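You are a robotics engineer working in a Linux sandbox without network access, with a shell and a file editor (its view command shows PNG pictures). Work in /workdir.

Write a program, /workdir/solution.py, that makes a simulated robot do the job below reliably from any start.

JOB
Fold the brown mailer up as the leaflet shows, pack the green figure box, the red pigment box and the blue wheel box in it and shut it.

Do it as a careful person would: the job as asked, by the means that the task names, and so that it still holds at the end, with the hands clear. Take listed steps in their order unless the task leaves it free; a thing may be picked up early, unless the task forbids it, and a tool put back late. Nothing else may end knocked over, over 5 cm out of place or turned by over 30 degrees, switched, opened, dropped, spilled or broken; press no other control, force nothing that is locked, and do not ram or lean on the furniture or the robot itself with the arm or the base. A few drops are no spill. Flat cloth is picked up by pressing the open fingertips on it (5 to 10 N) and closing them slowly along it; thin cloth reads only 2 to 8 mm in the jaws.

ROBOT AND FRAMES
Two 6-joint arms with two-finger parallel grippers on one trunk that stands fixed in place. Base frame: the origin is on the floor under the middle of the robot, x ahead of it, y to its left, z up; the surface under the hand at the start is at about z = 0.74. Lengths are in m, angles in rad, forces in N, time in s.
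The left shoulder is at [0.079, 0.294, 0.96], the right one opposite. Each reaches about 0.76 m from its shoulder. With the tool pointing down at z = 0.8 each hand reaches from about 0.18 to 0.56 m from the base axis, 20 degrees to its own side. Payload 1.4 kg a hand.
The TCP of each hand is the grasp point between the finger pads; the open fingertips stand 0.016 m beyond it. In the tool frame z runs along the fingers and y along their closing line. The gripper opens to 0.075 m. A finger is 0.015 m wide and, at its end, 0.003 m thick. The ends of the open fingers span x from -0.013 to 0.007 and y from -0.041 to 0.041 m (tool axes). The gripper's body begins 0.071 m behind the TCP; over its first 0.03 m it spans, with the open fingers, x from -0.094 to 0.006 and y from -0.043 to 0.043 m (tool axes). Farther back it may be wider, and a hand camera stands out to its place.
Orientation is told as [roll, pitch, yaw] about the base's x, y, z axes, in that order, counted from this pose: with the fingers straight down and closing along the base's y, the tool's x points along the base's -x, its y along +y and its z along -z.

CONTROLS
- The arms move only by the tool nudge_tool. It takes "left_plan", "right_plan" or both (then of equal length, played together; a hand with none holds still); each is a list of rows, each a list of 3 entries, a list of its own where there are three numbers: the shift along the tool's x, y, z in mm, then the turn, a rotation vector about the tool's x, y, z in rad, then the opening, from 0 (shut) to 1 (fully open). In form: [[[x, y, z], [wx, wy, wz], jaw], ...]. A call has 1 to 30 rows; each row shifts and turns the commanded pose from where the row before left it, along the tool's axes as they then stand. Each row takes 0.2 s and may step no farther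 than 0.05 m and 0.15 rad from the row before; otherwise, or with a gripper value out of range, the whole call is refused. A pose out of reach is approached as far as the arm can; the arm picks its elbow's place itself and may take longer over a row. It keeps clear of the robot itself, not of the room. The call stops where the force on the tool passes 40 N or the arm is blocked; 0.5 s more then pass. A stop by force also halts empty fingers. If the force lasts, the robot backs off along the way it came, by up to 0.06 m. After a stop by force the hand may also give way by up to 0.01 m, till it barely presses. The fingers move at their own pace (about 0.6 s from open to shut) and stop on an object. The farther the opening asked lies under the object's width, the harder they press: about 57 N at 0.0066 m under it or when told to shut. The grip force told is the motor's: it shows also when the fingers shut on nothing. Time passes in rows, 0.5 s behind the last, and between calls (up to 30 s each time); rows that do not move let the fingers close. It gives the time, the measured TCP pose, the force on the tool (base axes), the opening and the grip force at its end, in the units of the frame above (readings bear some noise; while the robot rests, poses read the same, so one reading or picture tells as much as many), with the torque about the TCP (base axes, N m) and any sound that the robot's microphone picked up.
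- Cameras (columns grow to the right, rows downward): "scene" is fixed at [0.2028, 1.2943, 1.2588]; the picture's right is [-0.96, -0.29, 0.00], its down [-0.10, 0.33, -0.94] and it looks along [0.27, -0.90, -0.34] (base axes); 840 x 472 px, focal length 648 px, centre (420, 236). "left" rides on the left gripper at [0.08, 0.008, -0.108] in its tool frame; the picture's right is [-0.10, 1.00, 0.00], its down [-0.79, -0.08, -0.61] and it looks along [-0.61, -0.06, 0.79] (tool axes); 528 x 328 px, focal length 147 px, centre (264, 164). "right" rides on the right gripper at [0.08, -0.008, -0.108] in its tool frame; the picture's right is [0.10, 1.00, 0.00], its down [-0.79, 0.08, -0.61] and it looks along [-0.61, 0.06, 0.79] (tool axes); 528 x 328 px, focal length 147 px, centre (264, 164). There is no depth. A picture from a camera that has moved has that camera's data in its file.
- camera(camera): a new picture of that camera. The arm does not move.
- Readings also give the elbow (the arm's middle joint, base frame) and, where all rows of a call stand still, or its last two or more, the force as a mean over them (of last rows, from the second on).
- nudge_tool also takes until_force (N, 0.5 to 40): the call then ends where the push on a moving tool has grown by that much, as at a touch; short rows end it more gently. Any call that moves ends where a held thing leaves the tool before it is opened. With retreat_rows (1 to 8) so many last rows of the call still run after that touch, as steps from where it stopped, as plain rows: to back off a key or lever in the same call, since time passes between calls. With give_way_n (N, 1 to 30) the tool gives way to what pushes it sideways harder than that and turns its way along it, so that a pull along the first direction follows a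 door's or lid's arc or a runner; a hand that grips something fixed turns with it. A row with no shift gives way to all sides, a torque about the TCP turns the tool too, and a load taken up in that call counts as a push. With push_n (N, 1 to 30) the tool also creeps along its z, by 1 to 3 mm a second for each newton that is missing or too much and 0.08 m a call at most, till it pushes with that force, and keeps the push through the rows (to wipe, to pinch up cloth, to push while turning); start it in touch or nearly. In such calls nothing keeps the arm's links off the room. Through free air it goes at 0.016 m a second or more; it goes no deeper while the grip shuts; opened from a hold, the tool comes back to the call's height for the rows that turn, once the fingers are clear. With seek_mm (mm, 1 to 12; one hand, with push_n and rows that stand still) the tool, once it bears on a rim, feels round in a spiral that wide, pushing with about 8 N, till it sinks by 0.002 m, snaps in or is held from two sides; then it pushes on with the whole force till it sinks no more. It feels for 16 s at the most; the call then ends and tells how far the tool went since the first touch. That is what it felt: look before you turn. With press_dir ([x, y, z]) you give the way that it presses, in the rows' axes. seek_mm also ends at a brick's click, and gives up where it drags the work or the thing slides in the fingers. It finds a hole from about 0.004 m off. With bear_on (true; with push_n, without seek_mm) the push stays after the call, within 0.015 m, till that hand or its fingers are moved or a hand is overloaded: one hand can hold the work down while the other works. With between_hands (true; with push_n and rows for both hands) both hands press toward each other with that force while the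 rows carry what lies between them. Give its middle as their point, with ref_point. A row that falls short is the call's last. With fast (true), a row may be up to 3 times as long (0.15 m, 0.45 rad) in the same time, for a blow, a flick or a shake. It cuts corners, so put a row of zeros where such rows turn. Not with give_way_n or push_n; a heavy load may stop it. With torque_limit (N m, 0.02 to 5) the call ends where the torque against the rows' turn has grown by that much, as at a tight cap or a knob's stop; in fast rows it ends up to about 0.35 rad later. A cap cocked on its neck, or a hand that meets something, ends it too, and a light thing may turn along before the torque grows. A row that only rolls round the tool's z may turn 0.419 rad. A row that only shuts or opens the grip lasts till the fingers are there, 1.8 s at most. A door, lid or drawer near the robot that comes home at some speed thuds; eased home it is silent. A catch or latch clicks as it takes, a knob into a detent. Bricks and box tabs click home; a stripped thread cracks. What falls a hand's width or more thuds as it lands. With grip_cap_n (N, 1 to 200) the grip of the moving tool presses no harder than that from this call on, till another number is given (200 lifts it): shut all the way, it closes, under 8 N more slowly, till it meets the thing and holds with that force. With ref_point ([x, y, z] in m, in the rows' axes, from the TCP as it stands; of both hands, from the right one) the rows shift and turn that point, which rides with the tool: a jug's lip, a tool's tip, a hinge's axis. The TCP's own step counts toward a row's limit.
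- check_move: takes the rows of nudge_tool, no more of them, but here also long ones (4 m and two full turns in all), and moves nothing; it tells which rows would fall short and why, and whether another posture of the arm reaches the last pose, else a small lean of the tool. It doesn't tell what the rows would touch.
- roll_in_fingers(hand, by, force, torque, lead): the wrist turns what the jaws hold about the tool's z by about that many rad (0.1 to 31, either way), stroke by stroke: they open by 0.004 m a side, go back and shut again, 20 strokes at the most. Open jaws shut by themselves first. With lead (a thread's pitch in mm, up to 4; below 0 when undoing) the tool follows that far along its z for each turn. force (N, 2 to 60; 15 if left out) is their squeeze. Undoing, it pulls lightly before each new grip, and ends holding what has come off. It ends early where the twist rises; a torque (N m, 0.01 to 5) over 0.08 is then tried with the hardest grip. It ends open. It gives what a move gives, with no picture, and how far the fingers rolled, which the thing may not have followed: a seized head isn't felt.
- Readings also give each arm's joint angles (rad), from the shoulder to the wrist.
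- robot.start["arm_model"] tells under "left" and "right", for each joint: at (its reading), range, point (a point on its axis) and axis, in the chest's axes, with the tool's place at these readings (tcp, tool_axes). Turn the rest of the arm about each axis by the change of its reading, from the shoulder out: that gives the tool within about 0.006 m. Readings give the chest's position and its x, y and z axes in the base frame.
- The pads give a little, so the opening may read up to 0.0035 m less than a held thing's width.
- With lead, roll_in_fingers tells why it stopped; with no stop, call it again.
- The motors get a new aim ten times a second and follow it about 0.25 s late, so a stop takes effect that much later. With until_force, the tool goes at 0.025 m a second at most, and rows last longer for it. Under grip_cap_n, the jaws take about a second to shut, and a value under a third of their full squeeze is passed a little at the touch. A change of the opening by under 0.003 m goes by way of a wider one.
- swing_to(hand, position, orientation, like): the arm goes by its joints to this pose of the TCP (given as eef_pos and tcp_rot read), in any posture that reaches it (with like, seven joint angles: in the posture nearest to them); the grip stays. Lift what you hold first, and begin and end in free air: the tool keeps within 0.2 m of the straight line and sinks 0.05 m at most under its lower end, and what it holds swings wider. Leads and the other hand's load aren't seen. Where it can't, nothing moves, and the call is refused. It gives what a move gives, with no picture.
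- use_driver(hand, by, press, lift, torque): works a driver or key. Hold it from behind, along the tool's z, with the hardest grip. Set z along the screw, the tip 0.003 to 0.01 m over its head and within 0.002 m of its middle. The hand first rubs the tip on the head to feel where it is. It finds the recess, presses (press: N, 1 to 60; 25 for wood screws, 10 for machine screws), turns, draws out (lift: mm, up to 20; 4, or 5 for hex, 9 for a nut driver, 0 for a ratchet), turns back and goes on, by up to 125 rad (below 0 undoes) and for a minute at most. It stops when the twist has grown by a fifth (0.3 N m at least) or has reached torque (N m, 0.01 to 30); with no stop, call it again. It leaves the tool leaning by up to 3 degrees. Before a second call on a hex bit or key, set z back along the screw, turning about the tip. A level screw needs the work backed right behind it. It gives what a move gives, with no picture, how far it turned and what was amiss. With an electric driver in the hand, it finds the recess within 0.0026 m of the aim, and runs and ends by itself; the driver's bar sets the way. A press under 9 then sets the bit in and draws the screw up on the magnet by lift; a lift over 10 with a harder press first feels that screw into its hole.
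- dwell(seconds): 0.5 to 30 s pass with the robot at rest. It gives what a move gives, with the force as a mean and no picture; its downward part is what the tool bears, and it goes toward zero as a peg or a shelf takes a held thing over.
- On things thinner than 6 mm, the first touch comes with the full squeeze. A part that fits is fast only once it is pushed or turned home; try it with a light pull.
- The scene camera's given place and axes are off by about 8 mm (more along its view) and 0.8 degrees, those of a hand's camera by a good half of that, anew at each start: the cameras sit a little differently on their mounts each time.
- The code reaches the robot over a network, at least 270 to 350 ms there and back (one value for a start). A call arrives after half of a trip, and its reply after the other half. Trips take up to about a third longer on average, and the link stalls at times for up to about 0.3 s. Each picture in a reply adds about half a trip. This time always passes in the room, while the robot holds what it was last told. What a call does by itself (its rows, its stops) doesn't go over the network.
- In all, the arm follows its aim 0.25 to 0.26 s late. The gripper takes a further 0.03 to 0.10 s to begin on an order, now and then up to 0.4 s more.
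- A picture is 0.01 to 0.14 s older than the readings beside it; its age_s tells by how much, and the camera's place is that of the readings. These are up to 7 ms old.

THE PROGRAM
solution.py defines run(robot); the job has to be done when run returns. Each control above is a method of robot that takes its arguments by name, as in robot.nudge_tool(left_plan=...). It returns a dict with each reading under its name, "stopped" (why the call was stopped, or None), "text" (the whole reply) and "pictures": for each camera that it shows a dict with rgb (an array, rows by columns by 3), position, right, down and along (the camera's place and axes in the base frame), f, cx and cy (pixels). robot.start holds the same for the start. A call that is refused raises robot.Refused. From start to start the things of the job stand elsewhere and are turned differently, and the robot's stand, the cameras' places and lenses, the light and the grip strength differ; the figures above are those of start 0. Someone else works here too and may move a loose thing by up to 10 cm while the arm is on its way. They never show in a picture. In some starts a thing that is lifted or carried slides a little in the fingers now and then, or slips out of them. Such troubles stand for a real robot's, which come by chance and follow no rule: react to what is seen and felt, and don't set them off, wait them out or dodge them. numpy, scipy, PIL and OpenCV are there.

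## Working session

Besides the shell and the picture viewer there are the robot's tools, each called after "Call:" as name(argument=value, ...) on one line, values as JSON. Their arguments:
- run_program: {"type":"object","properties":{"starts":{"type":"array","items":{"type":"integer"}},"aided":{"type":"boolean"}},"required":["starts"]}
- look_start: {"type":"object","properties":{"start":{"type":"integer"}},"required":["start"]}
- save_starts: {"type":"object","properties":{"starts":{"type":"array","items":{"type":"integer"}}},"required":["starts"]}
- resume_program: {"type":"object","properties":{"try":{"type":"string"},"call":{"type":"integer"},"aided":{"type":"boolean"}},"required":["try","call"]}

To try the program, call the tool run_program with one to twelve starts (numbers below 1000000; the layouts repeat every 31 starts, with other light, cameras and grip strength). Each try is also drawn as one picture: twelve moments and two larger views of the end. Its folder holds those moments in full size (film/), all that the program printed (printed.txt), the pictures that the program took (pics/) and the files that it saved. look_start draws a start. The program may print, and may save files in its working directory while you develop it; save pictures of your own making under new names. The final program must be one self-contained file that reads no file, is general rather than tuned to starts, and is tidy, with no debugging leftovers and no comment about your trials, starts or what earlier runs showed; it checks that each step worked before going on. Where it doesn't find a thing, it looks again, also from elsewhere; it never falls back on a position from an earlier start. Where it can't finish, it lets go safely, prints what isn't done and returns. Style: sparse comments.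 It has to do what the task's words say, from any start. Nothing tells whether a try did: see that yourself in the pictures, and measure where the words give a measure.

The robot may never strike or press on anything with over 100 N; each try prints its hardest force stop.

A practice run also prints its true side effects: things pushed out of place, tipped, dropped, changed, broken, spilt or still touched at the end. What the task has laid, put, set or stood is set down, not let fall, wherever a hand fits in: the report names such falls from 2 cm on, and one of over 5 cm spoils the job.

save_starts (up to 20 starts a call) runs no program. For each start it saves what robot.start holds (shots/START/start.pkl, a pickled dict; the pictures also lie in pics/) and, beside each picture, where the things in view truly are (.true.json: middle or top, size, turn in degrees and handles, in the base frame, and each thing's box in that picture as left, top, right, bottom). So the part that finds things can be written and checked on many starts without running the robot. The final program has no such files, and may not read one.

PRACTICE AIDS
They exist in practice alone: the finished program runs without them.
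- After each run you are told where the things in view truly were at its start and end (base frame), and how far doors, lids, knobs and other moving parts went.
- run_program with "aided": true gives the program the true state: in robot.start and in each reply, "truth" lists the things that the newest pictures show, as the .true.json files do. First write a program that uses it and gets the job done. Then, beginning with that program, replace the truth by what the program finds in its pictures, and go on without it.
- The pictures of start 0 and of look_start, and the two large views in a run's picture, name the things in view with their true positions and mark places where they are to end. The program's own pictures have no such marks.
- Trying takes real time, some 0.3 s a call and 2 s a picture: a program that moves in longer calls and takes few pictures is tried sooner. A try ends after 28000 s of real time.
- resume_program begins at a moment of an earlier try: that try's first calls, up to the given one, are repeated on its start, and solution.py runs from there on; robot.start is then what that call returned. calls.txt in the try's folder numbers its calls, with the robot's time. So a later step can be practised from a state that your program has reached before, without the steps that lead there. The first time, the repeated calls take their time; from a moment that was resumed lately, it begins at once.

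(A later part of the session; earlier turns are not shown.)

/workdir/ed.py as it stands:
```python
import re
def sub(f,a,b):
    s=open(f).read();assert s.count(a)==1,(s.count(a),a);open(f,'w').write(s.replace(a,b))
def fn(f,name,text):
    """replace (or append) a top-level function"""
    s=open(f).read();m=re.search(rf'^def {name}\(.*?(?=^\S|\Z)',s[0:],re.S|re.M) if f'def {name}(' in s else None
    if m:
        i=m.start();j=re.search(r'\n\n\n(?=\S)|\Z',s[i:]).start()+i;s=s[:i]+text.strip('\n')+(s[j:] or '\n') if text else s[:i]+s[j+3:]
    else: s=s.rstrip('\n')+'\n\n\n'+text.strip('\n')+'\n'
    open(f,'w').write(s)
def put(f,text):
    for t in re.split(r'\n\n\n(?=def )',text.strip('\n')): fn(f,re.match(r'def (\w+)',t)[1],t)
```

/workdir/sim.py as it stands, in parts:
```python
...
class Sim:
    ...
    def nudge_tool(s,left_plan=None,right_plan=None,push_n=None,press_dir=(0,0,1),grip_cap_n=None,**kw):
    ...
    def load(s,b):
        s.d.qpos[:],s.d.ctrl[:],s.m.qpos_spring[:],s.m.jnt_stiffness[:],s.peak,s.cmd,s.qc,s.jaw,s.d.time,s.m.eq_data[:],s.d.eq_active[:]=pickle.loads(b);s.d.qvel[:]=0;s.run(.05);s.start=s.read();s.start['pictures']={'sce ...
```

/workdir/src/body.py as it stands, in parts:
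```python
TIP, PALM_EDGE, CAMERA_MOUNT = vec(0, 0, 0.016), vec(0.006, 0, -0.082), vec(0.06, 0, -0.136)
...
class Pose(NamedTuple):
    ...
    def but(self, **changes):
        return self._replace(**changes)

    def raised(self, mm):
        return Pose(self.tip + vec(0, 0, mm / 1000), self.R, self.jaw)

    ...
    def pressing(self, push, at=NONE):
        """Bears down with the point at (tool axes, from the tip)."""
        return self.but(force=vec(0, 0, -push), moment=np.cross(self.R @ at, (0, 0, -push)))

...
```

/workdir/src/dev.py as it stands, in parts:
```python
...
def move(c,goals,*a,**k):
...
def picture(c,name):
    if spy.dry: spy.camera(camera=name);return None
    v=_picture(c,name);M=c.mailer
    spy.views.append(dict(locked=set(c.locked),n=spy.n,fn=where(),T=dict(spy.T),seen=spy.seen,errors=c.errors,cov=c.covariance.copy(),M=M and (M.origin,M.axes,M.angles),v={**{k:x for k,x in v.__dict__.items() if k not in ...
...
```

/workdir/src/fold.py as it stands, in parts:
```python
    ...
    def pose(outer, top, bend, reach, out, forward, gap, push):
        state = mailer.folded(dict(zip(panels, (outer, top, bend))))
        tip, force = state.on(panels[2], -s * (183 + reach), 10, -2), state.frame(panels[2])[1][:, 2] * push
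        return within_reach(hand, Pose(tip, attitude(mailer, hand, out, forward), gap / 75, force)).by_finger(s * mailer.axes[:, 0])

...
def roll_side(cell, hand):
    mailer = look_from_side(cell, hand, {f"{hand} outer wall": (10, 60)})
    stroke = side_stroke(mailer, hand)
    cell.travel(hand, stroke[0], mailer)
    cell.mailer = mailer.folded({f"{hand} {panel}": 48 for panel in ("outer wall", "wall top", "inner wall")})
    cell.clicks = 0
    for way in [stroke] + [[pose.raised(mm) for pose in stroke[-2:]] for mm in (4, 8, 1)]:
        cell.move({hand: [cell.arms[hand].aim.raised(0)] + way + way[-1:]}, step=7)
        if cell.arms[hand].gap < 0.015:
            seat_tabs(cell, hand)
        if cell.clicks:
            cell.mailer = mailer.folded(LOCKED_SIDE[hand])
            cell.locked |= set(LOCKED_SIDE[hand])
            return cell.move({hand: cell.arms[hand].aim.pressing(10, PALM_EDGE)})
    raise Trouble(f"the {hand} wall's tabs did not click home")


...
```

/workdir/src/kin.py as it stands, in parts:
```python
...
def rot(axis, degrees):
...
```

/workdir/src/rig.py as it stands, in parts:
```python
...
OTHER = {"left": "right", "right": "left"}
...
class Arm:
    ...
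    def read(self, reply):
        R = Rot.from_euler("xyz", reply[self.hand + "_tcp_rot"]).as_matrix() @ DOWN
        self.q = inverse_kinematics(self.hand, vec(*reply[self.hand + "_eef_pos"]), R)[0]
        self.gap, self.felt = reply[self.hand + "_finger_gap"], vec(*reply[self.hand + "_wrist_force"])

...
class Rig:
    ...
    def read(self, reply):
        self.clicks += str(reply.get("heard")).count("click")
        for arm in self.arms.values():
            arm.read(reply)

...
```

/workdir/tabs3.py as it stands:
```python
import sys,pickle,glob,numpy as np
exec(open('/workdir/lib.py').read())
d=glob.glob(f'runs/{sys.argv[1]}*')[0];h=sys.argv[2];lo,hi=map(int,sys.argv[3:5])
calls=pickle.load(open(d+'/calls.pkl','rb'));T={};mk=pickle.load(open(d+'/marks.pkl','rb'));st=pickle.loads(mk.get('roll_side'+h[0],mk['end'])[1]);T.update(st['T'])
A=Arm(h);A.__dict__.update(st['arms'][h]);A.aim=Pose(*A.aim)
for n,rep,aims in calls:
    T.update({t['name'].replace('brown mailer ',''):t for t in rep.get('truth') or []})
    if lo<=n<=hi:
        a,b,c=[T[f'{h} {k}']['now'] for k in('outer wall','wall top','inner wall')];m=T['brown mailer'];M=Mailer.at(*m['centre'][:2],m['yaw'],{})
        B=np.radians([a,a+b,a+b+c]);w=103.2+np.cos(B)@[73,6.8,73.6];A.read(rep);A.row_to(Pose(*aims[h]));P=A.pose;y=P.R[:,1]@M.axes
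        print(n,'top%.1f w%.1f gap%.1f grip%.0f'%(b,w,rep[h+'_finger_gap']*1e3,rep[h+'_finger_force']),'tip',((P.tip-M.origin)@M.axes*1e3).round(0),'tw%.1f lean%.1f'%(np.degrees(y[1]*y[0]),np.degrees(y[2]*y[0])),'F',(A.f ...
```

Call:
resume_program(try="095_start106", call=263, aided=true)

```text
start 106: the program ran to its end; ended at 647 s after 15 calls; force stops 0; side effects: mailer front is still touched; mailer left back ear is still touched; mailer right side is still touched; mailer right inner is still touched; mailer right roll is still touched; picture: runs/099_start106/film.png
truly, at the start (base frame, m): brown mailer middle [0.357, 0.067, 0.741], turned -85.0 degrees; green figure box middle [0.551, -0.179, 0.748], turned 102.0 degrees; brown mailer inside top [0.361, 0.068, 0.743], turned -85.0 degrees; red pigment box middle [0.419, -0.333, 0.748], turned -78.0 degrees; blue wheel box middle [0.527, -0.309, 0.748], turned 80.0 degrees; brown mailer front wall middle [0.259, 0.059, 0.741], turned to 0.0 degrees (shut 90.0, open 0.0); brown mailer right front ear middle [0.27, -0.068, 0.741], turned to -0.0 degrees (shut 90.0, open 0.0); brown mailer left front ear middle [0.25, 0.187, 0.741], turned to -0.0 degrees (shut 90.0, open 0.0); brown mailer right outer wall middle [0.368, -0.072, 0.741], turned to 0.0 degrees (shut 90.0, open 0.0); brown mailer left outer wall middle [0.345, 0.207, 0.741], turned to 0.0 degrees (shut 90.0, open 0.0); brown mailer back wall middle [0.454, 0.075, 0.741], turned to -0.0 degrees (shut 90.0, open 0.0); brown mailer right wall top middle [0.371, -0.112, 0.741], turned to 0.0 degrees (shut 90.0, open 0.0); brown mailer right inner wall middle [0.374, -0.151, 0.741], turned to 0.0 degrees (shut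 90.0, open 0.0); brown mailer left wall top middle [0.342, 0.247, 0.741], turned to 0.0 degrees (shut 90.0, open 0.0); brown mailer right back ear middle [0.463, -0.052, 0.741], turned to 0.0 degrees (shut 90.0, open 0.0); brown mailer left back ear middle [0.443, 0.202, 0.741], turned to 0.0 degrees (shut 90.0, open 0.0)
truly, at the end (base frame, m): brown mailer middle [0.463, 0.061, 0.741], turned -87.0 degrees; green figure box middle [0.632, -0.326, 0.748], turned 0.0 degrees; brown mailer inside top [0.467, 0.061, 0.743], turned -87.0 degrees; red pigment box middle [0.419, -0.333, 0.748], turned -78.0 degrees; blue wheel box middle [0.521, -0.328, 0.748], turned 0.0 degrees; brown mailer right inner wall middle [0.467, -0.036, 0.781], turned to 113.2 degrees (shut 90.0, open 0.0); brown mailer right outer wall middle [0.467, -0.042, 0.778], turned to 90.3 degrees (shut 90.0, open 0.0); brown mailer left back ear middle [0.496, 0.149, 0.777], turned to 118.4 degrees (shut 90.0, open 0.0); brown mailer right front ear middle [0.431, -0.041, 0.778], turned to 89.9 degrees (shut 90.0, open 0.0); brown mailer left outer wall middle [0.456, 0.201, 0.742], turned to 0.4 degrees (shut 90.0, open 0.0); brown mailer back wall middle [0.524, 0.064, 0.778], turned to 90.1 degrees (shut 90.0, open 0.0); brown mailer left wall top middle [0.454, 0.24, 0.742], turned to 1.1 degrees (shut 90.0, open 0.0); brown mailer left front ear middle [0.394, 0.185, 0.777], turned to 0.4 degrees (shut 90.0, open 0.0); brown mailer left lid wing middle [0.548, 0.184, 0.867], turned to 0.2 degrees (shut 90.0, open 0.0); brown mailer front wall middle [0.399, 0.058, 0.778], turned to 86.6 degrees (shut 90.0, open 0.0); brown mailer right lid wing middle [0.557, -0.054, 0.868], turned to 4.6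 degrees (shut 90.0, open 0.0)
truly, parts that move: brown mailer front wall turns from 90 (shut) to 0 (open) degrees: 0 at the start, 0 to 88 on the way, 86.6 at the end; brown mailer right front ear turns from 90 (shut) to 0 (open) degrees: -0 at the start, -0 to 90 on the way, 89.9 at the end; brown mailer left front ear turns from 90 (shut) to 0 (open) degrees: -0 at the start, -0 to 0.4 on the way, 0.4 at the end; brown mailer right outer wall turns from 90 (shut) to 0 (open) degrees: 0 at the start, 0 to 90.3 on the way, 90.3 at the end; brown mailer left outer wall turns from 90 (shut) to 0 (open) degrees: 0 at the start, 0 to 0.5 on the way, 0.4 at the end; brown mailer back wall turns from 90 (shut) to 0 (open) degrees: -0 at the start, -0 to 91.2 on the way, 90.1 at the end; brown mailer right wall top turns from 90 (shut) to 0 (open) degrees: 0 at the start, 0 to 66.1 on the way, 66.1 at the end; brown mailer right inner wall turns from 90 (shut) to 0 (open) degrees: 0 at the start, 0 to 117.7 on the way, 113.2 at the end
```

```bash
cd /workdir && python tabs3.py 099 right 0 999; ls runs/099*/pics | tail
```

```text
265 top64.0 w96.1 gap10.4 grip14 tip [96. 11. 30.] tw1.1 lean-4.4 F [-4.  3.  0.] cmd2  
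266 top64.0 w95.5 gap10.9 grip16 tip [92. 12. 32.] tw1.8 lean-5.2 F [-6.  5. 10.] cmd18  
268 top63.2 w94.4 gap11.6 grip20 tip [95. 11. 30.] tw1.8 lean-5.7 F [-6.  3. -1.] cmd2  
269 top62.6 w93.7 gap12.0 grip23 tip [92. 12. 32.] tw2.1 lean-6.7 F [-9.  5. 10.] cmd18  
271 top62.3 w95.4 gap10.6 grip15 tip [95. 10. 31.] tw2.1 lean-3.7 F [-4.  4. -1.] cmd2  
272 top62.0 w95.8 gap10.4 grip14 tip [92. 11. 32.] tw2.4 lean-4.0 F [-4.  3.  8.] cmd18  
274 top62.1 w96.8 gap9.0 grip6 tip [94.  8. 31.] tw-0.3 lean-0.0 F [-0. -0. -0.] cmd2  he held thing left t
275 top62.0 w96.8 gap9.5 grip9 tip [95.  7. 29.] tw-1.0 lean2.3 F [ 1. -0.  2.] cmd2  
276 top62.0 w96.8 gap9.7 grip9 tip [91. 11. 33.] tw-1.2 lean2.2 F [ 2. -0.  7.] cmd18  
277 top66.1 w96.8 gap9.6 grip9 tip [93.  5. 26.] tw-0.9 lean2.6 F [-1. -2. 26.] cmd18  
314_right.json
314_right.png
317_right.json
317_right.png
320_right.json
320_right.png
323_right.json
323_right.png
328_right.json
328_right.png
```

```bash
cd /workdir && python - <<'E'
import cv2,numpy as np
ims=[cv2.resize(cv2.imread(f'runs/099_start106/pics/{n}_right.png')[150:328,190:340],None,fx=4,fy=4,interpolation=cv2.INTER_CUBIC) for n in (314,320)]
im=np.hstack(ims);im=(255*(im/255.)**.55).astype(np.uint8);cv2.imwrite('v/a.png',im)
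E
```

```text
(no output)
```

View /workdir/v/a.png

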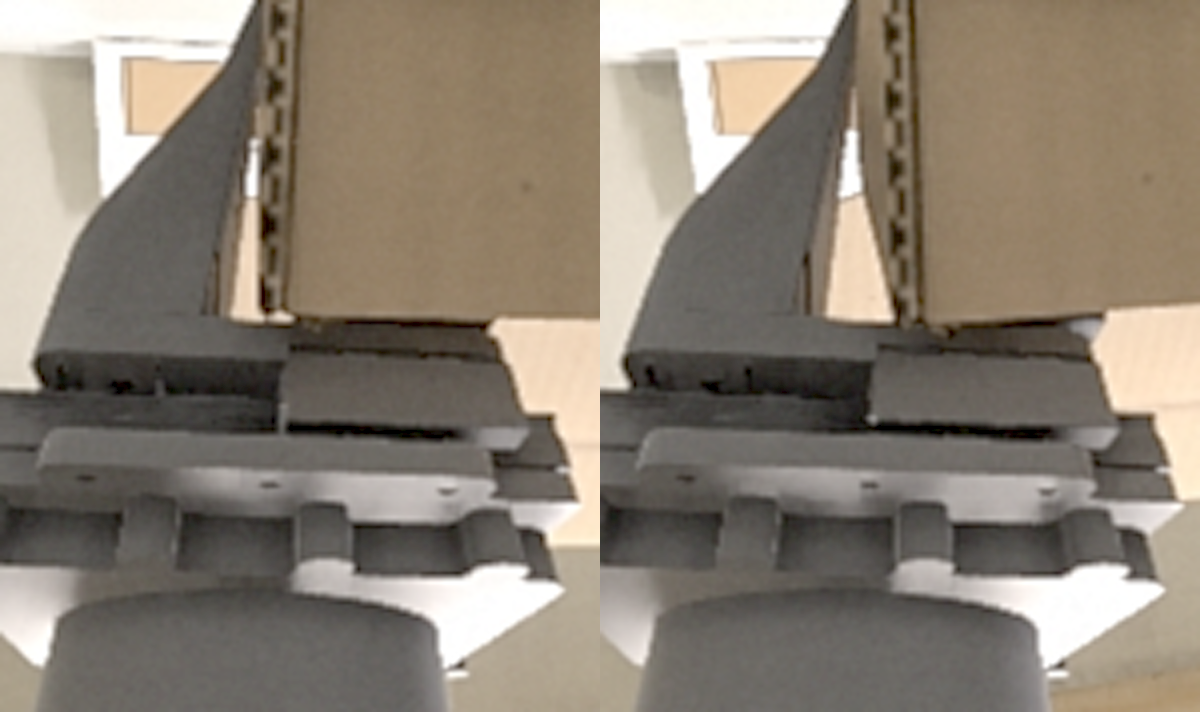

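```bash
cd /workdir && cat > exp/rock.txt <<'E'
hand='right';c.clicks=0
p=c.arms[hand].aim
c.move({hand:[p.pressing(22,PALM_EDGE)]*3},step=4)
for cap in (4,3,2,1):
    if c.clicks<2:
        c.arms[hand].aim=c.arms[hand].aim.but(jaw=0.)
        c.read(c.robot.nudge_tool(right_plan=[[[0,0,0],[0,0,0],0]]*8,grip_cap_n=cap))
c.picture('right')
E
./x "$(cat exp/rock.txt)" -r 095_start106:roll_sider@263
```

```text
resume 095_start106 263
```

Call:
resume_program(try="095_start106", call=263, aided=true)

```text
start 106: the program ran to its end; ended at 636 s after 6 calls; force stops 0; side effects: mailer front is still touched; mailer left back ear is still touched; mailer right side is still touched; mailer right inner is still touched; mailer right roll is still touched; picture: runs/100_start106/film.png
truly, at the start (base frame, m): brown mailer middle [0.357, 0.067, 0.741], turned -85.0 degrees; green figure box middle [0.551, -0.179, 0.748], turned 102.0 degrees; brown mailer inside top [0.361, 0.068, 0.743], turned -85.0 degrees; red pigment box middle [0.419, -0.333, 0.748], turned -78.0 degrees; blue wheel box middle [0.527, -0.309, 0.748], turned 80.0 degrees; brown mailer front wall middle [0.259, 0.059, 0.741], turned to 0.0 degrees (shut 90.0, open 0.0); brown mailer right front ear middle [0.27, -0.068, 0.741], turned to -0.0 degrees (shut 90.0, open 0.0); brown mailer left front ear middle [0.25, 0.187, 0.741], turned to -0.0 degrees (shut 90.0, open 0.0); brown mailer right outer wall middle [0.368, -0.072, 0.741], turned to 0.0 degrees (shut 90.0, open 0.0); brown mailer left outer wall middle [0.345, 0.207, 0.741], turned to 0.0 degrees (shut 90.0, open 0.0); brown mailer back wall middle [0.454, 0.075, 0.741], turned to -0.0 degrees (shut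 90.0, open 0.0); brown mailer right wall top middle [0.371, -0.112, 0.741], turned to 0.0 degrees (shut 90.0, open 0.0); brown mailer right inner wall middle [0.374, -0.151, 0.741], turned to 0.0 degrees (shut 90.0, open 0.0); brown mailer left wall top middle [0.342, 0.247, 0.741], turned to 0.0 degrees (shut 90.0, open 0.0); brown mailer right back ear middle [0.463, -0.052, 0.741], turned to 0.0 degrees (shut 90.0, open 0.0); brown mailer left back ear middle [0.443, 0.202, 0.741], turned to 0.0 degrees (shut 90.0, open 0.0)
truly, at the end (base frame, m): brown mailer middle [0.463, 0.064, 0.741], turned -88.0 degrees; green figure box middle [0.632, -0.326, 0.748], turned 0.0 degrees; brown mailer inside top [0.467, 0.065, 0.743], turned -88.0 degrees; red pigment box middle [0.419, -0.333, 0.748], turned -78.0 degrees; blue wheel box middle [0.521, -0.328, 0.748], turned 0.0 degrees; brown mailer right outer wall middle [0.467, -0.039, 0.778], turned to 90.0 degrees (shut 90.0, open 0.0); brown mailer right inner wall middle [0.466, -0.032, 0.781], turned to 111.5 degrees (shut 90.0, open 0.0); brown mailer left back ear middle [0.496, 0.152, 0.776], turned to 120.0 degrees (shut 90.0, open 0.0); brown mailer right front ear middle [0.432, -0.037, 0.778], turned to 89.6 degrees (shut 90.0, open 0.0); brown mailer right wall top middle [0.467, -0.035, 0.816], turned to 68.5 degrees (shut 90.0, open 0.0); brown mailer left outer wall middle [0.457, 0.204, 0.742], turned to 0.5 degrees (shut 90.0, open 0.0); brown mailer back wall middle [0.523, 0.067, 0.778], turned to 91.1 degrees (shut 90.0, open 0.0); brown mailer left wall top middle [0.455, 0.244, 0.742], turned to 1.1 degrees (shut 90.0, open 0.0); brown mailer left front ear middle [0.395, 0.189, 0.777], turned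 to 0.4 degrees (shut 90.0, open 0.0); brown mailer left lid wing middle [0.546, 0.187, 0.868], turned to 0.2 degrees (shut 90.0, open 0.0); brown mailer front wall middle [0.4, 0.062, 0.778], turned to 88.0 degrees (shut 90.0, open 0.0)
truly, parts that move: brown mailer front wall turns from 90 (shut) to 0 (open) degrees: 0 at the start, 0 to 88 on the way, 88 at the end; brown mailer right front ear turns from 90 (shut) to 0 (open) degrees: -0 at the start, -0 to 89.7 on the way, 89.6 at the end; brown mailer left front ear turns from 90 (shut) to 0 (open) degrees: -0 at the start, -0 to 0.4 on the way, 0.4 at the end; brown mailer right outer wall turns from 90 (shut) to 0 (open) degrees: 0 at the start, 0 to 90.1 on the way, 90 at the end; brown mailer left outer wall turns from 90 (shut) to 0 (open) degrees: 0 at the start, 0 to 0.5 on the way, 0.5 at the end; brown mailer back wall turns from 90 (shut) to 0 (open) degrees: -0 at the start, -0 to 91.2 on the way, 91.1 at the end; brown mailer right wall top turns from 90 (shut) to 0 (open) degrees: 0 at the start, 0 to 68.5 on the way, 68.5 at the end; brown mailer right inner wall turns from 90 (shut) to 0 (open) degrees: 0 at the start, 0 to 114.6 on the way, 111.5 at the end
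```

```bash
cd /workdir && python tabs3.py 100_ right 0 999; grep TXT runs/100_*/log.txt
```

```text
264 top66.9 w96.8 gap9.3 grip7 tip [94. 10. 30.] tw0.8 lean-2.0 F [-2.  1. 18.] cmd22  
265 top67.6 w96.8 gap9.3 grip7 tip [93. 10. 30.] tw0.8 lean-2.0 F [-1.  2. 17.] cmd22  
266 top68.0 w96.8 gap9.3 grip7 tip [93. 10. 30.] tw0.8 lean-2.0 F [-2.  2. 17.] cmd22  
267 top68.4 w96.9 gap8.7 grip37 tip [93. 11. 30.] tw1.0 lean-1.9 F [-3.  1. 18.] cmd22  
268 top68.5 w96.9 gap8.7 grip36 tip [93. 11. 30.] tw0.9 lean-1.8 F [-1.  2. 18.] cmd22  
```

```bash
cd /workdir
cat > exp/rock.txt <<'E'
hand='right';c.clicks=0
p=c.arms[hand].aim;A=c.mailer.axes
def rk(out):
    return p.but(R=A@rot('y',out)@A.T@p.R)
for f,o in ((18,0),(18,-1.5),(18,-3),(18,-4.5),(18,-6),(18,-8),(22,-10)):
    if c.clicks<2: c.move({hand:[rk(o).pressing(f,PALM_EDGE)]},step=4)
E
./x "$(cat exp/rock.txt)" -r 095_start106:roll_sider@263
```

```text
resume 095_start106 263
```

Call:
resume_program(try="095_start106", call=263, aided=true)

```text
start 106: the program ran to its end; ended at 632 s after 7 calls; force stops 0; side effects: mailer front is still touched; mailer left back ear is still touched; mailer right side is still touched; mailer right inner is still touched; mailer right roll is still touched; picture: runs/101_start106/film.png
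truly, at the start (base frame, m): brown mailer middle [0.357, 0.067, 0.741], turned -85.0 degrees; green figure box middle [0.551, -0.179, 0.748], turned 102.0 degrees; brown mailer inside top [0.361, 0.068, 0.743], turned -85.0 degrees; red pigment box middle [0.419, -0.333, 0.748], turned -78.0 degrees; blue wheel box middle [0.527, -0.309, 0.748], turned 80.0 degrees; brown mailer front wall middle [0.259, 0.059, 0.741], turned to 0.0 degrees (shut 90.0, open 0.0); brown mailer right front ear middle [0.27, -0.068, 0.741], turned to -0.0 degrees (shut 90.0, open 0.0); brown mailer left front ear middle [0.25, 0.187, 0.741], turned to -0.0 degrees (shut 90.0, open 0.0); brown mailer right outer wall middle [0.368, -0.072, 0.741], turned to 0.0 degrees (shut 90.0, open 0.0); brown mailer left outer wall middle [0.345, 0.207, 0.741], turned to 0.0 degrees (shut 90.0, open 0.0); brown mailer back wall middle [0.454, 0.075, 0.741], turned to -0.0 degrees (shut 90.0, open 0.0); brown mailer right wall top middle [0.371, -0.112, 0.741], turned to 0.0 degrees (shut 90.0, open 0.0); brown mailer right inner wall middle [0.374, -0.151, 0.741], turned to 0.0 degrees (shut 90.0, open 0.0); brown mailer left wall top middle [0.342, 0.247, 0.741], turned to 0.0 degrees (shut 90.0, open 0.0); brown mailer right back ear middle [0.463, -0.052, 0.741], turned to 0.0 degrees (shut 90.0, open 0.0); brown mailer left back ear middle [0.443, 0.202, 0.741], turned to 0.0 degrees (shut 90.0, open 0.0)
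truly, at the end (base frame, m): brown mailer middle [0.463, 0.065, 0.741], turned -88.0 degrees; green figure box middle [0.632, -0.326, 0.748], turned 0.0 degrees; brown mailer inside top [0.467, 0.065, 0.743], turned -88.0 degrees; red pigment box middle [0.419, -0.333, 0.748], turned -78.0 degrees; blue wheel box middle [0.521, -0.328, 0.748], turned 0.0 degrees; brown mailer right outer wall middle [0.467, -0.039, 0.778], turned to 90.1 degrees (shut 90.0, open 0.0); brown mailer right inner wall middle [0.467, -0.032, 0.781], turned to 112.4 degrees (shut 90.0, open 0.0); brown mailer left back ear middle [0.496, 0.152, 0.776], turned to 119.9 degrees (shut 90.0, open 0.0); brown mailer right front ear middle [0.432, -0.037, 0.778], turned to 89.7 degrees (shut 90.0, open 0.0); brown mailer right wall top middle [0.467, -0.035, 0.816], turned to 67.6 degrees (shut 90.0, open 0.0); brown mailer left outer wall middle [0.457, 0.204, 0.742], turned to 0.5 degrees (shut 90.0, open 0.0); brown mailer back wall middle [0.523, 0.067, 0.778], turned to 91.1 degrees (shut 90.0, open 0.0); brown mailer left wall top middle [0.455, 0.244, 0.742], turned to 1.1 degrees (shut 90.0, open 0.0); brown mailer left front ear middle [0.395, 0.19, 0.777], turned to 0.4 degrees (shut 90.0, open 0.0); brown mailer left lid wing middle [0.546, 0.187, 0.868], turned to 0.2 degrees (shut 90.0, open 0.0); brown mailer front wall middle [0.4, 0.062, 0.778], turned to 88.0 degrees (shut 90.0, open 0.0)
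truly, parts that move: brown mailer front wall turns from 90 (shut) to 0 (open) degrees: 0 at the start, 0 to 88 on the way, 88 at the end; brown mailer right front ear turns from 90 (shut) to 0 (open) degrees: -0 at the start, -0 to 89.7 on the way, 89.7 at the end; brown mailer left front ear turns from 90 (shut) to 0 (open) degrees: -0 at the start, -0 to 0.4 on the way, 0.4 at the end; brown mailer right outer wall turns from 90 (shut) to 0 (open) degrees: 0 at the start, 0 to 90.1 on the way, 90.1 at the end; brown mailer left outer wall turns from 90 (shut) to 0 (open) degrees: 0 at the start, 0 to 0.5 on the way, 0.5 at the end; brown mailer back wall turns from 90 (shut) to 0 (open) degrees: -0 at the start, -0 to 91.2 on the way, 91.1 at the end; brown mailer right wall top turns from 90 (shut) to 0 (open) degrees: 0 at the start, 0 to 67.6 on the way, 67.6 at the end; brown mailer right inner wall turns from 90 (shut) to 0 (open) degrees: 0 at the start, 0 to 114.6 on the way, 112.4 at the end
```

```bash
cd /workdir && python tabs3.py 101_ right 0 999; grep TXT runs/101_*/log.txt
```

```text
264 top65.4 w96.8 gap9.3 grip6 tip [94. 12. 31.] tw0.6 lean-2.1 F [-2.  2. 13.] cmd18  
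265 top66.5 w96.8 gap9.2 grip7 tip [93. 11. 31.] tw0.8 lean-0.8 F [-2.  0. 11.] cmd18  
266 top67.1 w96.8 gap9.3 grip7 tip [93. 10. 30.] tw0.8 lean-0.1 F [ 0.  0. 12.] cmd18  
267 top67.4 w96.8 gap9.5 grip8 tip [92. 10. 30.] tw0.8 lean1.2 F [ 2. -1. 14.] cmd18  
268 top67.6 w96.9 gap10.0 grip11 tip [92. 10. 30.] tw0.4 lean2.8 F [ 1. -1. 11.] cmd18  
269 top67.6 w96.9 gap10.0 grip10 tip [93. 10. 30.] tw0.4 lean2.8 F [ 2. -2. 12.] cmd18  
270 top67.6 w96.9 gap10.0 grip11 tip [92. 10. 30.] tw0.6 lean2.8 F [ 3. -1. 10.] cmd22  
 TXT the right forearm leant on something, up to 4 N
 TXT the right forearm leant on something, up to 12 N
```

```bash
cd /workdir
cat > exp/rock.txt <<'E'
hand='right';c.clicks=0
p=c.arms[hand].aim.pressing(20,PALM_EDGE)
c.move({hand:[p]},step=4)
c.move({hand:[p.but(jaw=g/75) for g in list(np.linspace(9,10.4,24))+[11,12,13,14]]},step=4)
E
./x "$(cat exp/rock.txt)" -r 095_start106:roll_sider@263
```

```text
resume 095_start106 263
```

Call:
resume_program(try="095_start106", call=263, aided=true)

```text
start 106: the program ran to its end; ended at 633 s after 2 calls; force stops 0; side effects: mailer front is still touched; mailer left back ear is still touched; mailer right side is still touched; mailer right inner is still touched; mailer right roll is still touched; picture: runs/102_start106/film.png
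truly, at the start (base frame, m): brown mailer middle [0.357, 0.067, 0.741], turned -85.0 degrees; green figure box middle [0.551, -0.179, 0.748], turned 102.0 degrees; brown mailer inside top [0.361, 0.068, 0.743], turned -85.0 degrees; red pigment box middle [0.419, -0.333, 0.748], turned -78.0 degrees; blue wheel box middle [0.527, -0.309, 0.748], turned 80.0 degrees; brown mailer front wall middle [0.259, 0.059, 0.741], turned to 0.0 degrees (shut 90.0, open 0.0); brown mailer right front ear middle [0.27, -0.068, 0.741], turned to -0.0 degrees (shut 90.0, open 0.0); brown mailer left front ear middle [0.25, 0.187, 0.741], turned to -0.0 degrees (shut 90.0, open 0.0); brown mailer right outer wall middle [0.368, -0.072, 0.741], turned to 0.0 degrees (shut 90.0, open 0.0); brown mailer left outer wall middle [0.345, 0.207, 0.741], turned to 0.0 degrees (shut 90.0, open 0.0); brown mailer back wall middle [0.454, 0.075, 0.741], turned to -0.0 degrees (shut 90.0, open 0.0); brown mailer right wall top middle [0.371, -0.112, 0.741], turned to 0.0 degrees (shut 90.0, open 0.0); brown mailer right inner wall middle [0.374, -0.151, 0.741], turned to 0.0 degrees (shut 90.0, open 0.0); brown mailer left wall top middle [0.342, 0.247, 0.741], turned to 0.0 degrees (shut 90.0, open 0.0); brown mailer right back ear middle [0.463, -0.052, 0.741], turned to 0.0 degrees (shut 90.0, open 0.0); brown mailer left back ear middle [0.443, 0.202, 0.741], turned to 0.0 degrees (shut 90.0, open 0.0)
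truly, at the end (base frame, m): brown mailer middle [0.463, 0.064, 0.741], turned -88.0 degrees; green figure box middle [0.632, -0.326, 0.748], turned 0.0 degrees; brown mailer inside top [0.467, 0.065, 0.743], turned -88.0 degrees; red pigment box middle [0.419, -0.333, 0.748], turned -78.0 degrees; blue wheel box middle [0.521, -0.328, 0.748], turned 0.0 degrees; brown mailer right inner wall middle [0.466, -0.03, 0.781], turned to 104.5 degrees (shut 90.0, open 0.0); brown mailer right outer wall middle [0.467, -0.039, 0.778], turned to 89.6 degrees (shut 90.0, open 0.0); brown mailer left back ear middle [0.496, 0.152, 0.776], turned to 120.0 degrees (shut 90.0, open 0.0); brown mailer right front ear middle [0.432, -0.037, 0.778], turned to 89.5 degrees (shut 90.0, open 0.0); brown mailer right wall top middle [0.467, -0.036, 0.816], turned to 70.7 degrees (shut 90.0, open 0.0); brown mailer left outer wall middle [0.457, 0.204, 0.742], turned to 0.5 degrees (shut 90.0, open 0.0); brown mailer back wall middle [0.523, 0.067, 0.778], turned to 91.1 degrees (shut 90.0, open 0.0); brown mailer left wall top middle [0.455, 0.244, 0.742], turned to 1.1 degrees (shut 90.0, open 0.0); brown mailer left front ear middle [0.395, 0.189, 0.777], turned to 0.4 degrees (shut 90.0, open 0.0); brown mailer left lid wing middle [0.546, 0.187, 0.868], turned to 0.2 degrees (shut 90.0, open 0.0); brown mailer front wall middle [0.4, 0.062, 0.778], turned to 88.0 degrees (shut 90.0, open 0.0)
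truly, parts that move: brown mailer front wall turns from 90 (shut) to 0 (open) degrees: 0 at the start, 0 to 88 on the way, 88 at the end; brown mailer right front ear turns from 90 (shut) to 0 (open) degrees: -0 at the start, -0 to 89.7 on the way, 89.5 at the end; brown mailer left front ear turns from 90 (shut) to 0 (open) degrees: -0 at the start, -0 to 0.4 on the way, 0.4 at the end; brown mailer right outer wall turns from 90 (shut) to 0 (open) degrees: 0 at the start, 0 to 90.1 on the way, 89.6 at the end; brown mailer left outer wall turns from 90 (shut) to 0 (open) degrees: 0 at the start, 0 to 0.5 on the way, 0.5 at the end; brown mailer back wall turns from 90 (shut) to 0 (open) degrees: -0 at the start, -0 to 91.2 on the way, 91.1 at the end; brown mailer right wall top turns from 90 (shut) to 0 (open) degrees: 0 at the start, 0 to 70.7 on the way, 70.7 at the end; brown mailer right inner wall turns from 90 (shut) to 0 (open) degrees: 0 at the start, 0 to 114.6 on the way, 104.5 at the end
```

```bash
cd /workdir && python tabs3.py 102_ right 0 999; grep TXT runs/102_*/log.txt
```

```text
264 top65.6 w96.9 gap9.3 grip6 tip [93. 11. 31.] tw0.7 lean-2.1 F [-3.  2. 17.] cmd20  
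265 top70.7 w90.6 gap13.6 grip0 tip [90. 11. 31.] tw0.7 lean-2.6 F [-2.  2. 14.] cmd20  
```

```bash
cd /workdir && cat > exp/rock.txt <<'E'
hand='right';c.clicks=0
p=c.arms[hand].aim.raised(0)
def go(g,f0):
    if c.clicks<2:
        q=p.but(jaw=g/75)
        c.move({hand:[p.but(jaw=14/75)]*3},step=4)
        c.move({hand:[q.pressing(f0,PALM_EDGE)]*5+[q.pressing(20,PALM_EDGE)]*5},step=4)
for g,f0 in ((10.2,0),(9.9,0),(9.6,0),(9.3,0),(9.0,0)): go(g,f0)
E
./x "$(cat exp/rock.txt)" -r 095_start106:roll_sider@263
```

```text
resume 095_start106 263
```

Call:
resume_program(try="095_start106", call=263, aided=true)

```text
start 106: the program ran to its end; ended at 657 s after 8 calls; force stops 0; side effects: mailer front is still touched; mailer left back ear is still touched; mailer right side is still touched; mailer right inner is still touched; mailer right roll is still touched; picture: runs/103_start106/film.png
truly, at the start (base frame, m): brown mailer middle [0.357, 0.067, 0.741], turned -85.0 degrees; green figure box middle [0.551, -0.179, 0.748], turned 102.0 degrees; brown mailer inside top [0.361, 0.068, 0.743], turned -85.0 degrees; red pigment box middle [0.419, -0.333, 0.748], turned -78.0 degrees; blue wheel box middle [0.527, -0.309, 0.748], turned 80.0 degrees; brown mailer front wall middle [0.259, 0.059, 0.741], turned to 0.0 degrees (shut 90.0, open 0.0); brown mailer right front ear middle [0.27, -0.068, 0.741], turned to -0.0 degrees (shut 90.0, open 0.0); brown mailer left front ear middle [0.25, 0.187, 0.741], turned to -0.0 degrees (shut 90.0, open 0.0); brown mailer right outer wall middle [0.368, -0.072, 0.741], turned to 0.0 degrees (shut 90.0, open 0.0); brown mailer left outer wall middle [0.345, 0.207, 0.741], turned to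 0.0 degrees (shut 90.0, open 0.0); brown mailer back wall middle [0.454, 0.075, 0.741], turned to -0.0 degrees (shut 90.0, open 0.0); brown mailer right wall top middle [0.371, -0.112, 0.741], turned to 0.0 degrees (shut 90.0, open 0.0); brown mailer right inner wall middle [0.374, -0.151, 0.741], turned to 0.0 degrees (shut 90.0, open 0.0); brown mailer left wall top middle [0.342, 0.247, 0.741], turned to 0.0 degrees (shut 90.0, open 0.0); brown mailer right back ear middle [0.463, -0.052, 0.741], turned to 0.0 degrees (shut 90.0, open 0.0); brown mailer left back ear middle [0.443, 0.202, 0.741], turned to 0.0 degrees (shut 90.0, open 0.0)
truly, at the end (base frame, m): brown mailer middle [0.463, 0.064, 0.741], turned -88.0 degrees; green figure box middle [0.632, -0.326, 0.748], turned 0.0 degrees; brown mailer inside top [0.467, 0.065, 0.743], turned -88.0 degrees; red pigment box middle [0.419, -0.333, 0.748], turned -78.0 degrees; blue wheel box middle [0.521, -0.328, 0.748], turned 0.0 degrees; brown mailer left back ear middle [0.496, 0.152, 0.776], turned to 119.9 degrees (shut 90.0, open 0.0); brown mailer right outer wall middle [0.467, -0.039, 0.778], turned to 90.3 degrees (shut 90.0, open 0.0); brown mailer right inner wall middle [0.467, -0.032, 0.779], turned to 98.8 degrees (shut 90.0, open 0.0); brown mailer right front ear middle [0.432, -0.037, 0.778], turned to 89.9 degrees (shut 90.0, open 0.0); brown mailer left outer wall middle [0.457, 0.204, 0.742], turned to 0.5 degrees (shut 90.0, open 0.0); brown mailer back wall middle [0.524, 0.067, 0.778], turned to 91.0 degrees (shut 90.0, open 0.0); brown mailer left wall top middle [0.455, 0.244, 0.742], turned to 1.1 degrees (shut 90.0, open 0.0); brown mailer left front ear middle [0.395, 0.189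, 0.777], turned to 0.4 degrees (shut 90.0, open 0.0); brown mailer front wall middle [0.4, 0.062, 0.778], turned to 88.0 degrees (shut 90.0, open 0.0); brown mailer left lid wing middle [0.546, 0.187, 0.868], turned to 0.2 degrees (shut 90.0, open 0.0); brown mailer right lid wing middle [0.554, -0.051, 0.869], turned to 4.6 degrees (shut 90.0, open 0.0)
truly, parts that move: brown mailer front wall turns from 90 (shut) to 0 (open) degrees: 0 at the start, 0 to 88 on the way, 88 at the end; brown mailer right front ear turns from 90 (shut) to 0 (open) degrees: -0 at the start, -0 to 89.9 on the way, 89.9 at the end; brown mailer left front ear turns from 90 (shut) to 0 (open) degrees: -0 at the start, -0 to 0.4 on the way, 0.4 at the end; brown mailer right outer wall turns from 90 (shut) to 0 (open) degrees: 0 at the start, 0 to 90.3 on the way, 90.3 at the end; brown mailer left outer wall turns from 90 (shut) to 0 (open) degrees: 0 at the start, 0 to 0.5 on the way, 0.5 at the end; brown mailer back wall turns from 90 (shut) to 0 (open) degrees: -0 at the start, -0 to 91.2 on the way, 91 at the end; brown mailer right wall top turns from 90 (shut) to 0 (open) degrees: 0 at the start, 0 to 81.5 on the way, 81.5 at the end; brown mailer right inner wall turns from 90 (shut) to 0 (open) degrees: 0 at the start, 0 to 114.6 on the way, 98.8 at the end
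```

```bash
cd /workdir && python tabs3.py 103_ right 0 999; grep TXT runs/103_*/log.txt
```

```text
264 top61.9 w90.0 gap14.4 grip0 tip [95.  9. 30.] tw0.4 lean-1.9 F [-2.  2. -1.] cmd-0  
265 top68.5 w95.1 gap10.4 grip0 tip [92.  9. 30.] tw0.6 lean-2.4 F [-2.  1. 14.] cmd20  
266 top66.5 w90.6 gap13.8 grip0 tip [94.  8. 30.] tw0.3 lean-1.8 F [-1.  1. -2.] cmd-0  
267 top68.9 w96.1 gap9.8 grip0 tip [92.  9. 30.] tw0.7 lean-1.9 F [-4.  1. 17.] cmd20  
268 top67.1 w90.0 gap14.1 grip1 tip [94.  7. 28.] tw0.3 lean-1.8 F [-0.  0. -0.] cmd-0  
269 top75.9 w96.9 gap9.3 grip7 tip [92.  9. 30.] tw0.7 lean-1.8 F [-2.  2. 15.] cmd20  
270 top80.0 w95.7 gap14.0 grip0 tip [97.  6. 27.] tw0.1 lean-0.7 F [-0. -0.  0.] cmd-0 click, click 
271 top81.5 w96.9 gap9.9 grip4 tip [92.  7. 29.] tw0.7 lean-1.8 F [-2.  1. 16.] cmd20  
 TXT heard: click, click
```

```bash
cd /workdir
python - <<'E'
from ed import *
put('src/fold.py','''
def seat_tabs(cell, hand, pose):
    """Squeezes the wall over its slots, presses it down with the palm and lets it slip, until its tabs click."""
    arm, holding, loose = cell.arms[hand], cell.arms[OTHER[hand]].aim, pose.but(jaw=14 / 75)
    try:
        for gap, push in ((9.5, 20), (9.2, 22), (9.6, 22), (9.0, 24), (9.4, 24)):
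            tight = pose.but(jaw=gap / 75)
            cell.move({hand: [loose] * 3}, step=4)
            if cell.clicks:
                return
            cell.move({hand: [tight] * 5 + [tight.pressing(push, PALM_EDGE)] * 5}, step=4)
            jammed = arm.gap > 0.011
            cell.move({hand: [loose.pressing(push, PALM_EDGE)] * 3})
            if cell.clicks or jammed:
                return
    except Trouble:
        cell.move({OTHER[hand]: holding})
''')
sub('src/fold.py',"seat_tabs(cell, hand)\n","seat_tabs(cell, hand, stroke[-1])\n")
E
cat > exp/seat.txt <<'E'
c.clicks=0;seat_tabs(c,'right',c.arms['right'].aim.raised(0))
E
./x "$(cat exp/seat.txt)" -r 095_start108:roll_sider@298
```

```text
resume 095_start108 298
```

Call:
resume_program(try="095_start108", call=298, aided=true)

```text
start 108: the program ran to its end; ended at 689 s after 6 calls; force stops 0; side effects: mailer front is still touched; mailer left back ear is still touched; mailer right side is still touched; mailer right inner is still touched; picture: runs/104_start108/film.png
truly, at the start (base frame, m): brown mailer middle [0.331, 0.085, 0.741], turned -91.0 degrees; green figure box middle [0.295, -0.243, 0.748], turned 88.0 degrees; brown mailer inside top [0.335, 0.085, 0.743], turned -91.0 degrees; red pigment box middle [0.463, -0.302, 0.748], turned 167.0 degrees; blue wheel box middle [0.529, -0.156, 0.748], turned 33.0 degrees; brown mailer right inner wall middle [0.326, -0.134, 0.741], turned to 0.0 degrees (shut 90.0, open 0.0); brown mailer right wall top middle [0.327, -0.094, 0.741], turned to 0.0 degrees (shut 90.0, open 0.0); brown mailer right outer wall middle [0.328, -0.055, 0.741], turned to 0.0 degrees (shut 90.0, open 0.0); brown mailer front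 wall middle [0.233, 0.088, 0.741], turned to 0.0 degrees (shut 90.0, open 0.0); brown mailer right back ear middle [0.425, -0.045, 0.741], turned to 0.0 degrees (shut 90.0, open 0.0); brown mailer right front ear middle [0.231, -0.04, 0.741], turned to -0.0 degrees (shut 90.0, open 0.0); brown mailer left front ear middle [0.237, 0.215, 0.741], turned to -0.0 degrees (shut 90.0, open 0.0); brown mailer left outer wall middle [0.334, 0.225, 0.741], turned to 0.0 degrees (shut 90.0, open 0.0); brown mailer back wall middle [0.429, 0.083, 0.741], turned to -0.0 degrees (shut 90.0, open 0.0); brown mailer left wall top middle [0.335, 0.265, 0.741], turned to 0.0 degrees (shut 90.0, open 0.0); brown mailer right lid wing middle [0.523, -0.039, 0.741], turned to 0.0 degrees (shut 90.0, open 0.0)
truly, at the end (base frame, m): brown mailer middle [0.467, 0.057, 0.742], turned -87.0 degrees; green figure box middle [0.316, -0.332, 0.748], turned -1.0 degrees; brown mailer inside top [0.471, 0.058, 0.743], turned -87.0 degrees; red pigment box middle [0.431, -0.332, 0.748], turned 179.0 degrees; blue wheel box middle [0.53, -0.331, 0.748], turned -1.0 degrees; brown mailer right inner wall middle [0.472, -0.039, 0.781], turned to 115.9 degrees (shut 90.0, open 0.0); brown mailer left back ear middle [0.499, 0.146, 0.776], turned to 118.2 degrees (shut 90.0, open 0.0); brown mailer right outer wall middle [0.472, -0.046, 0.778], turned to 90.2 degrees (shut 90.0, open 0.0); brown mailer right wall top middle [0.472, -0.042, 0.816], turned to 63.9 degrees (shut 90.0, open 0.0); brown mailer right back ear middle [0.505, -0.041, 0.776], turned to 89.8 degrees (shut 90.0, open 0.0); brown mailer right front ear middle [0.438, -0.044, 0.777], turned to 89.8 degrees (shut 90.0, open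 0.0); brown mailer left outer wall middle [0.46, 0.197, 0.742], turned to 0.4 degrees (shut 90.0, open 0.0); brown mailer back wall middle [0.528, 0.061, 0.778], turned to 90.8 degrees (shut 90.0, open 0.0); brown mailer left wall top middle [0.457, 0.237, 0.742], turned to 1.1 degrees (shut 90.0, open 0.0); brown mailer left front ear middle [0.398, 0.182, 0.777], turned to 0.5 degrees (shut 90.0, open 0.0); brown mailer left lid wing middle [0.551, 0.181, 0.867], turned to 0.1 degrees (shut 90.0, open 0.0)
truly, parts that move: brown mailer right inner wall turns from 90 (shut) to 0 (open) degrees: 0 at the start, 0 to 115.9 on the way, 115.9 at the end; brown mailer right wall top turns from 90 (shut) to 0 (open) degrees: 0 at the start, 0 to 65.9 on the way, 63.9 at the end; brown mailer right outer wall turns from 90 (shut) to 0 (open) degrees: 0 at the start, 0 to 90.2 on the way, 90.2 at the end; brown mailer front wall turns from 90 (shut) to 0 (open) degrees: 0 at the start, 0 to 89.9 on the way, 89.9 at the end; brown mailer right back ear turns from 90 (shut) to 0 (open) degrees: 0 at the start, -28 to 163.7 on the way, 89.8 at the end; brown mailer right front ear turns from 90 (shut) to 0 (open) degrees: -0 at the start, -0 to 170.2 on the way, 89.8 at the end; brown mailer left front ear turns from 90 (shut) to 0 (open) degrees: -0 at the start, -0 to 0.7 on the way, 0.5 at the end; brown mailer left outer wall turns from 90 (shut) to 0 (open) degrees: 0 at the start, 0 to 2.3 on the way, 0.4 at the end
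```

```bash
cd /workdir && python tabs3.py 104_ right 0 999; grep TXT runs/104_*/log.txt; ./x "$(cat exp/seat.txt)" -r 095_start107:roll_sider@263
```

```text
299 top63.4 w90.3 gap13.5 grip1 tip [88. 15. 32.] tw0.0 lean-0.8 F [1. 0. 0.] cmd-0  
300 top63.9 w96.8 gap9.2 grip3 tip [85. 20. 40.] tw0.1 lean-1.3 F [-0.  0.  0.] cmd20  
301 top63.9 w96.8 gap9.2 grip3 tip [85. 20. 40.] tw0.1 lean-1.3 F [1. 1. 1.] cmd20  
302 top63.9 w96.8 gap9.2 grip3 tip [85. 20. 40.] tw0.1 lean-1.3 F [1. 0. 1.] cmd20  
303 top63.9 w96.8 gap9.2 grip4 tip [85. 20. 39.] tw0.1 lean-1.4 F [0. 1. 1.] cmd20  
304 top63.9 w96.8 gap9.2 grip4 tip [89. 15. 32.] tw0.1 lean-0.6 F [0. 1. 1.] cmd-0  
 TXT right hand out of reach, approached as far as the arm can: row 6 (row 6: the arm would meet the other arm; short by 0.011 m and 0.035 rad)
 TXT right hand out of reach, approached as far as the arm can: row 1 (row 1: the arm would meet the other arm; short by 0.018 m and 0.052 rad)
 TXT right hand out of reach, approached as far as the arm can: row 1 (row 1: the arm would meet the other arm; short by 0.018 m and 0.052 rad)
 TXT right hand out of reach, approached as far as the arm can: row 1 (row 1: the arm would meet the other arm; short by 0.01 m and 0.017 rad)
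resume 095_start107 263
```

Call:
resume_program(try="095_start107", call=263, aided=true)

```text
start 107: the program ran to its end; ended at 671 s after 12 calls; force stops 0; side effects: mailer front is still touched; mailer left back ear is still touched; mailer right side is still touched; mailer right roll is still touched; picture: runs/105_start107/film.png
truly, at the start (base frame, m): brown mailer middle [0.452, 0.169, 0.741], turned -83.0 degrees; green figure box middle [0.5, -0.208, 0.748], turned -161.0 degrees; brown mailer inside top [0.456, 0.17, 0.743], turned -83.0 degrees; red pigment box middle [0.516, -0.123, 0.748], turned 5.0 degrees; blue wheel box middle [0.729, -0.246, 0.748], turned 45.0 degrees; brown mailer front wall middle [0.355, 0.157, 0.741], turned to 0.0 degrees (shut 90.0, open 0.0); brown mailer left front ear middle [0.34, 0.284, 0.741], turned to -0.0 degrees (shut 90.0, open 0.0); brown mailer right front ear middle [0.372, 0.03, 0.741], turned to -0.0 degrees (shut 90.0, open 0.0); brown mailer left outer wall middle [0.435, 0.308, 0.741], turned to 0.0 degrees (shut 90.0, open 0.0); brown mailer right outer wall middle [0.47, 0.03, 0.741], turned to 0.0 degrees (shut 90.0, open 0.0); brown mailer left wall top middle [0.43, 0.348, 0.741], turned to 0.0 degrees (shut 90.0, open 0.0); brown mailer back wall middle [0.55, 0.181, 0.741], turned to -0.0 degrees (shut 90.0, open 0.0); brown mailer right wall top middle [0.475, -0.009, 0.741], turned to 0.0 degrees (shut 90.0, open 0.0); brown mailer left back ear middle [0.532, 0.308, 0.741], turned to 0.0 degrees (shut 90.0, open 0.0); brown mailer left inner wall middle [0.425, 0.387, 0.741], turned to 0.0 degrees (shut 90.0, open 0.0); brown mailer right inner wall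 middle [0.48, -0.048, 0.741], turned to 0.0 degrees (shut 90.0, open 0.0)
truly, at the end (base frame, m): brown mailer middle [0.451, 0.072, 0.741], turned -90.0 degrees; green figure box middle [0.367, -0.321, 0.748], turned 180.0 degrees; brown mailer inside top [0.455, 0.072, 0.743], turned -90.0 degrees; red pigment box middle [0.481, -0.319, 0.748], turned 0.0 degrees; blue wheel box middle [0.586, -0.318, 0.748], turned 1.0 degrees; brown mailer right inner wall middle [0.452, -0.024, 0.78], turned to 97.8 degrees (shut 90.0, open 0.0); brown mailer right outer wall middle [0.452, -0.031, 0.778], turned to 89.7 degrees (shut 90.0, open 0.0); brown mailer left back ear middle [0.488, 0.158, 0.777], turned to 119.8 degrees (shut 90.0, open 0.0); brown mailer right back ear middle [0.486, -0.028, 0.776], turned to 89.6 degrees (shut 90.0, open 0.0); brown mailer right front ear middle [0.418, -0.028, 0.777], turned to 89.6 degrees (shut 90.0, open 0.0); brown mailer right wall top middle [0.452, -0.028, 0.815], turned to 81.6 degrees (shut 90.0, open 0.0); brown mailer left outer wall middle [0.45, 0.212, 0.742], turned to 0.4 degrees (shut 90.0, open 0.0); brown mailer back wall middle [0.513, 0.073, 0.778], turned to 90.4 degrees (shut 90.0, open 0.0); brown mailer left wall top middle [0.45, 0.252, 0.742], turned to 1.1 degrees (shut 90.0, open 0.0); brown mailer left front ear middle [0.388, 0.199, 0.777], turned to 0.4 degrees (shut 90.0, open 0.0); brown mailer left lid wing middle [0.542, 0.192, 0.867], turned to 0.1 degrees (shut 90.0, open 0.0)
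truly, parts that move: brown mailer front wall turns from 90 (shut) to 0 (open) degrees: 0 at the start, 0 to 89.4 on the way, 88.8 at the end; brown mailer left front ear turns from 90 (shut) to 0 (open) degrees: -0 at the start, -0 to 0.5 on the way, 0.4 at the end; brown mailer right front ear turns from 90 (shut) to 0 (open) degrees: -0 at the start, -0 to 166.4 on the way, 89.6 at the end; brown mailer left outer wall turns from 90 (shut) to 0 (open) degrees: 0 at the start, 0 to 2.2 on the way, 0.4 at the end; brown mailer right outer wall turns from 90 (shut) to 0 (open) degrees: 0 at the start, -0.1 to 90.2 on the way, 89.7 at the end; brown mailer left wall top turns from 90 (shut) to 0 (open) degrees: 0 at the start, -0.3 to 7.3 on the way, 1.1 at the end; brown mailer back wall turns from 90 (shut) to 0 (open) degrees: -0 at the start, -0.1 to 148.2 on the way, 90.4 at the end; brown mailer right wall top turns from 90 (shut) to 0 (open) degrees: 0 at the start, 0 to 81.6 on the way, 81.6 at the end
```

```bash
cd /workdir && python tabs3.py 105_ right 0 999; grep TXT runs/105_*/log.txt
```

```text
264 top63.7 w90.1 gap13.9 grip1 tip [99. 12. 30.] tw0.1 lean-1.5 F [-1.  0. -1.] cmd-0  
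265 top66.7 w96.8 gap10.3 grip2 tip [99. 14. 31.] tw0.1 lean-1.7 F [-1.  1. 15.] cmd20  
266 top71.1 w90.0 gap14.3 grip0 tip [98. 14. 31.] tw0.1 lean-2.3 F [-1.  1. 17.] cmd20  
267 top66.5 w90.4 gap13.6 grip1 tip [100.  12.  30.] tw-0.0 lean-1.5 F [-0.  1. -2.] cmd-0  
268 top67.5 w96.7 gap9.9 grip2 tip [97. 15. 38.] tw-1.0 lean-1.9 F [-0.  1.  0.] cmd22  the held thing left 
269 top65.9 w96.9 gap8.6 grip51 tip [96. 15. 37.] tw-0.5 lean-1.4 F [-0.  1. -0.] cmd22  
270 top69.5 w97.0 gap9.7 grip5 tip [97.  8. 29.] tw-0.8 lean-1.9 F [-2.  3. 19.] cmd22  
271 top70.8 w90.2 gap13.6 grip0 tip [96.  9. 29.] tw-1.3 lean-2.7 F [-1.  3. 17.] cmd22  
272 top69.6 w90.3 gap13.9 grip1 tip [98.  7. 29.] tw-1.8 lean-2.3 F [-1.  1. -1.] cmd-0  
273 top74.4 w96.8 gap9.5 grip8 tip [96. 14. 37.] tw-0.4 lean-2.2 F [-0. -0. -1.] cmd22  he held thing left t
274 top75.3 w96.9 gap9.5 grip8 tip [96. 10. 30.] tw0.2 lean-1.6 F [-2.  1. 17.] cmd22  
275 top81.6 w95.7 gap14.3 grip0 tip [94. 10. 30.] tw-0.1 lean-2.1 F [-0.  2. 17.] cmd22 click, click 
 TXT stopped in row 13 (right hand): the held thing left the tool; the commanded pose is now the measured one
 TXT right hand out of reach, approached as far as the arm can: row 1 (row 1: the arm would meet the other arm; short by 0.015 m and 0.035 rad)
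 TXT stopped in row 4 (right hand): the held thing left the tool; the commanded pose is now the measured one
 TXT heard: click, click
```

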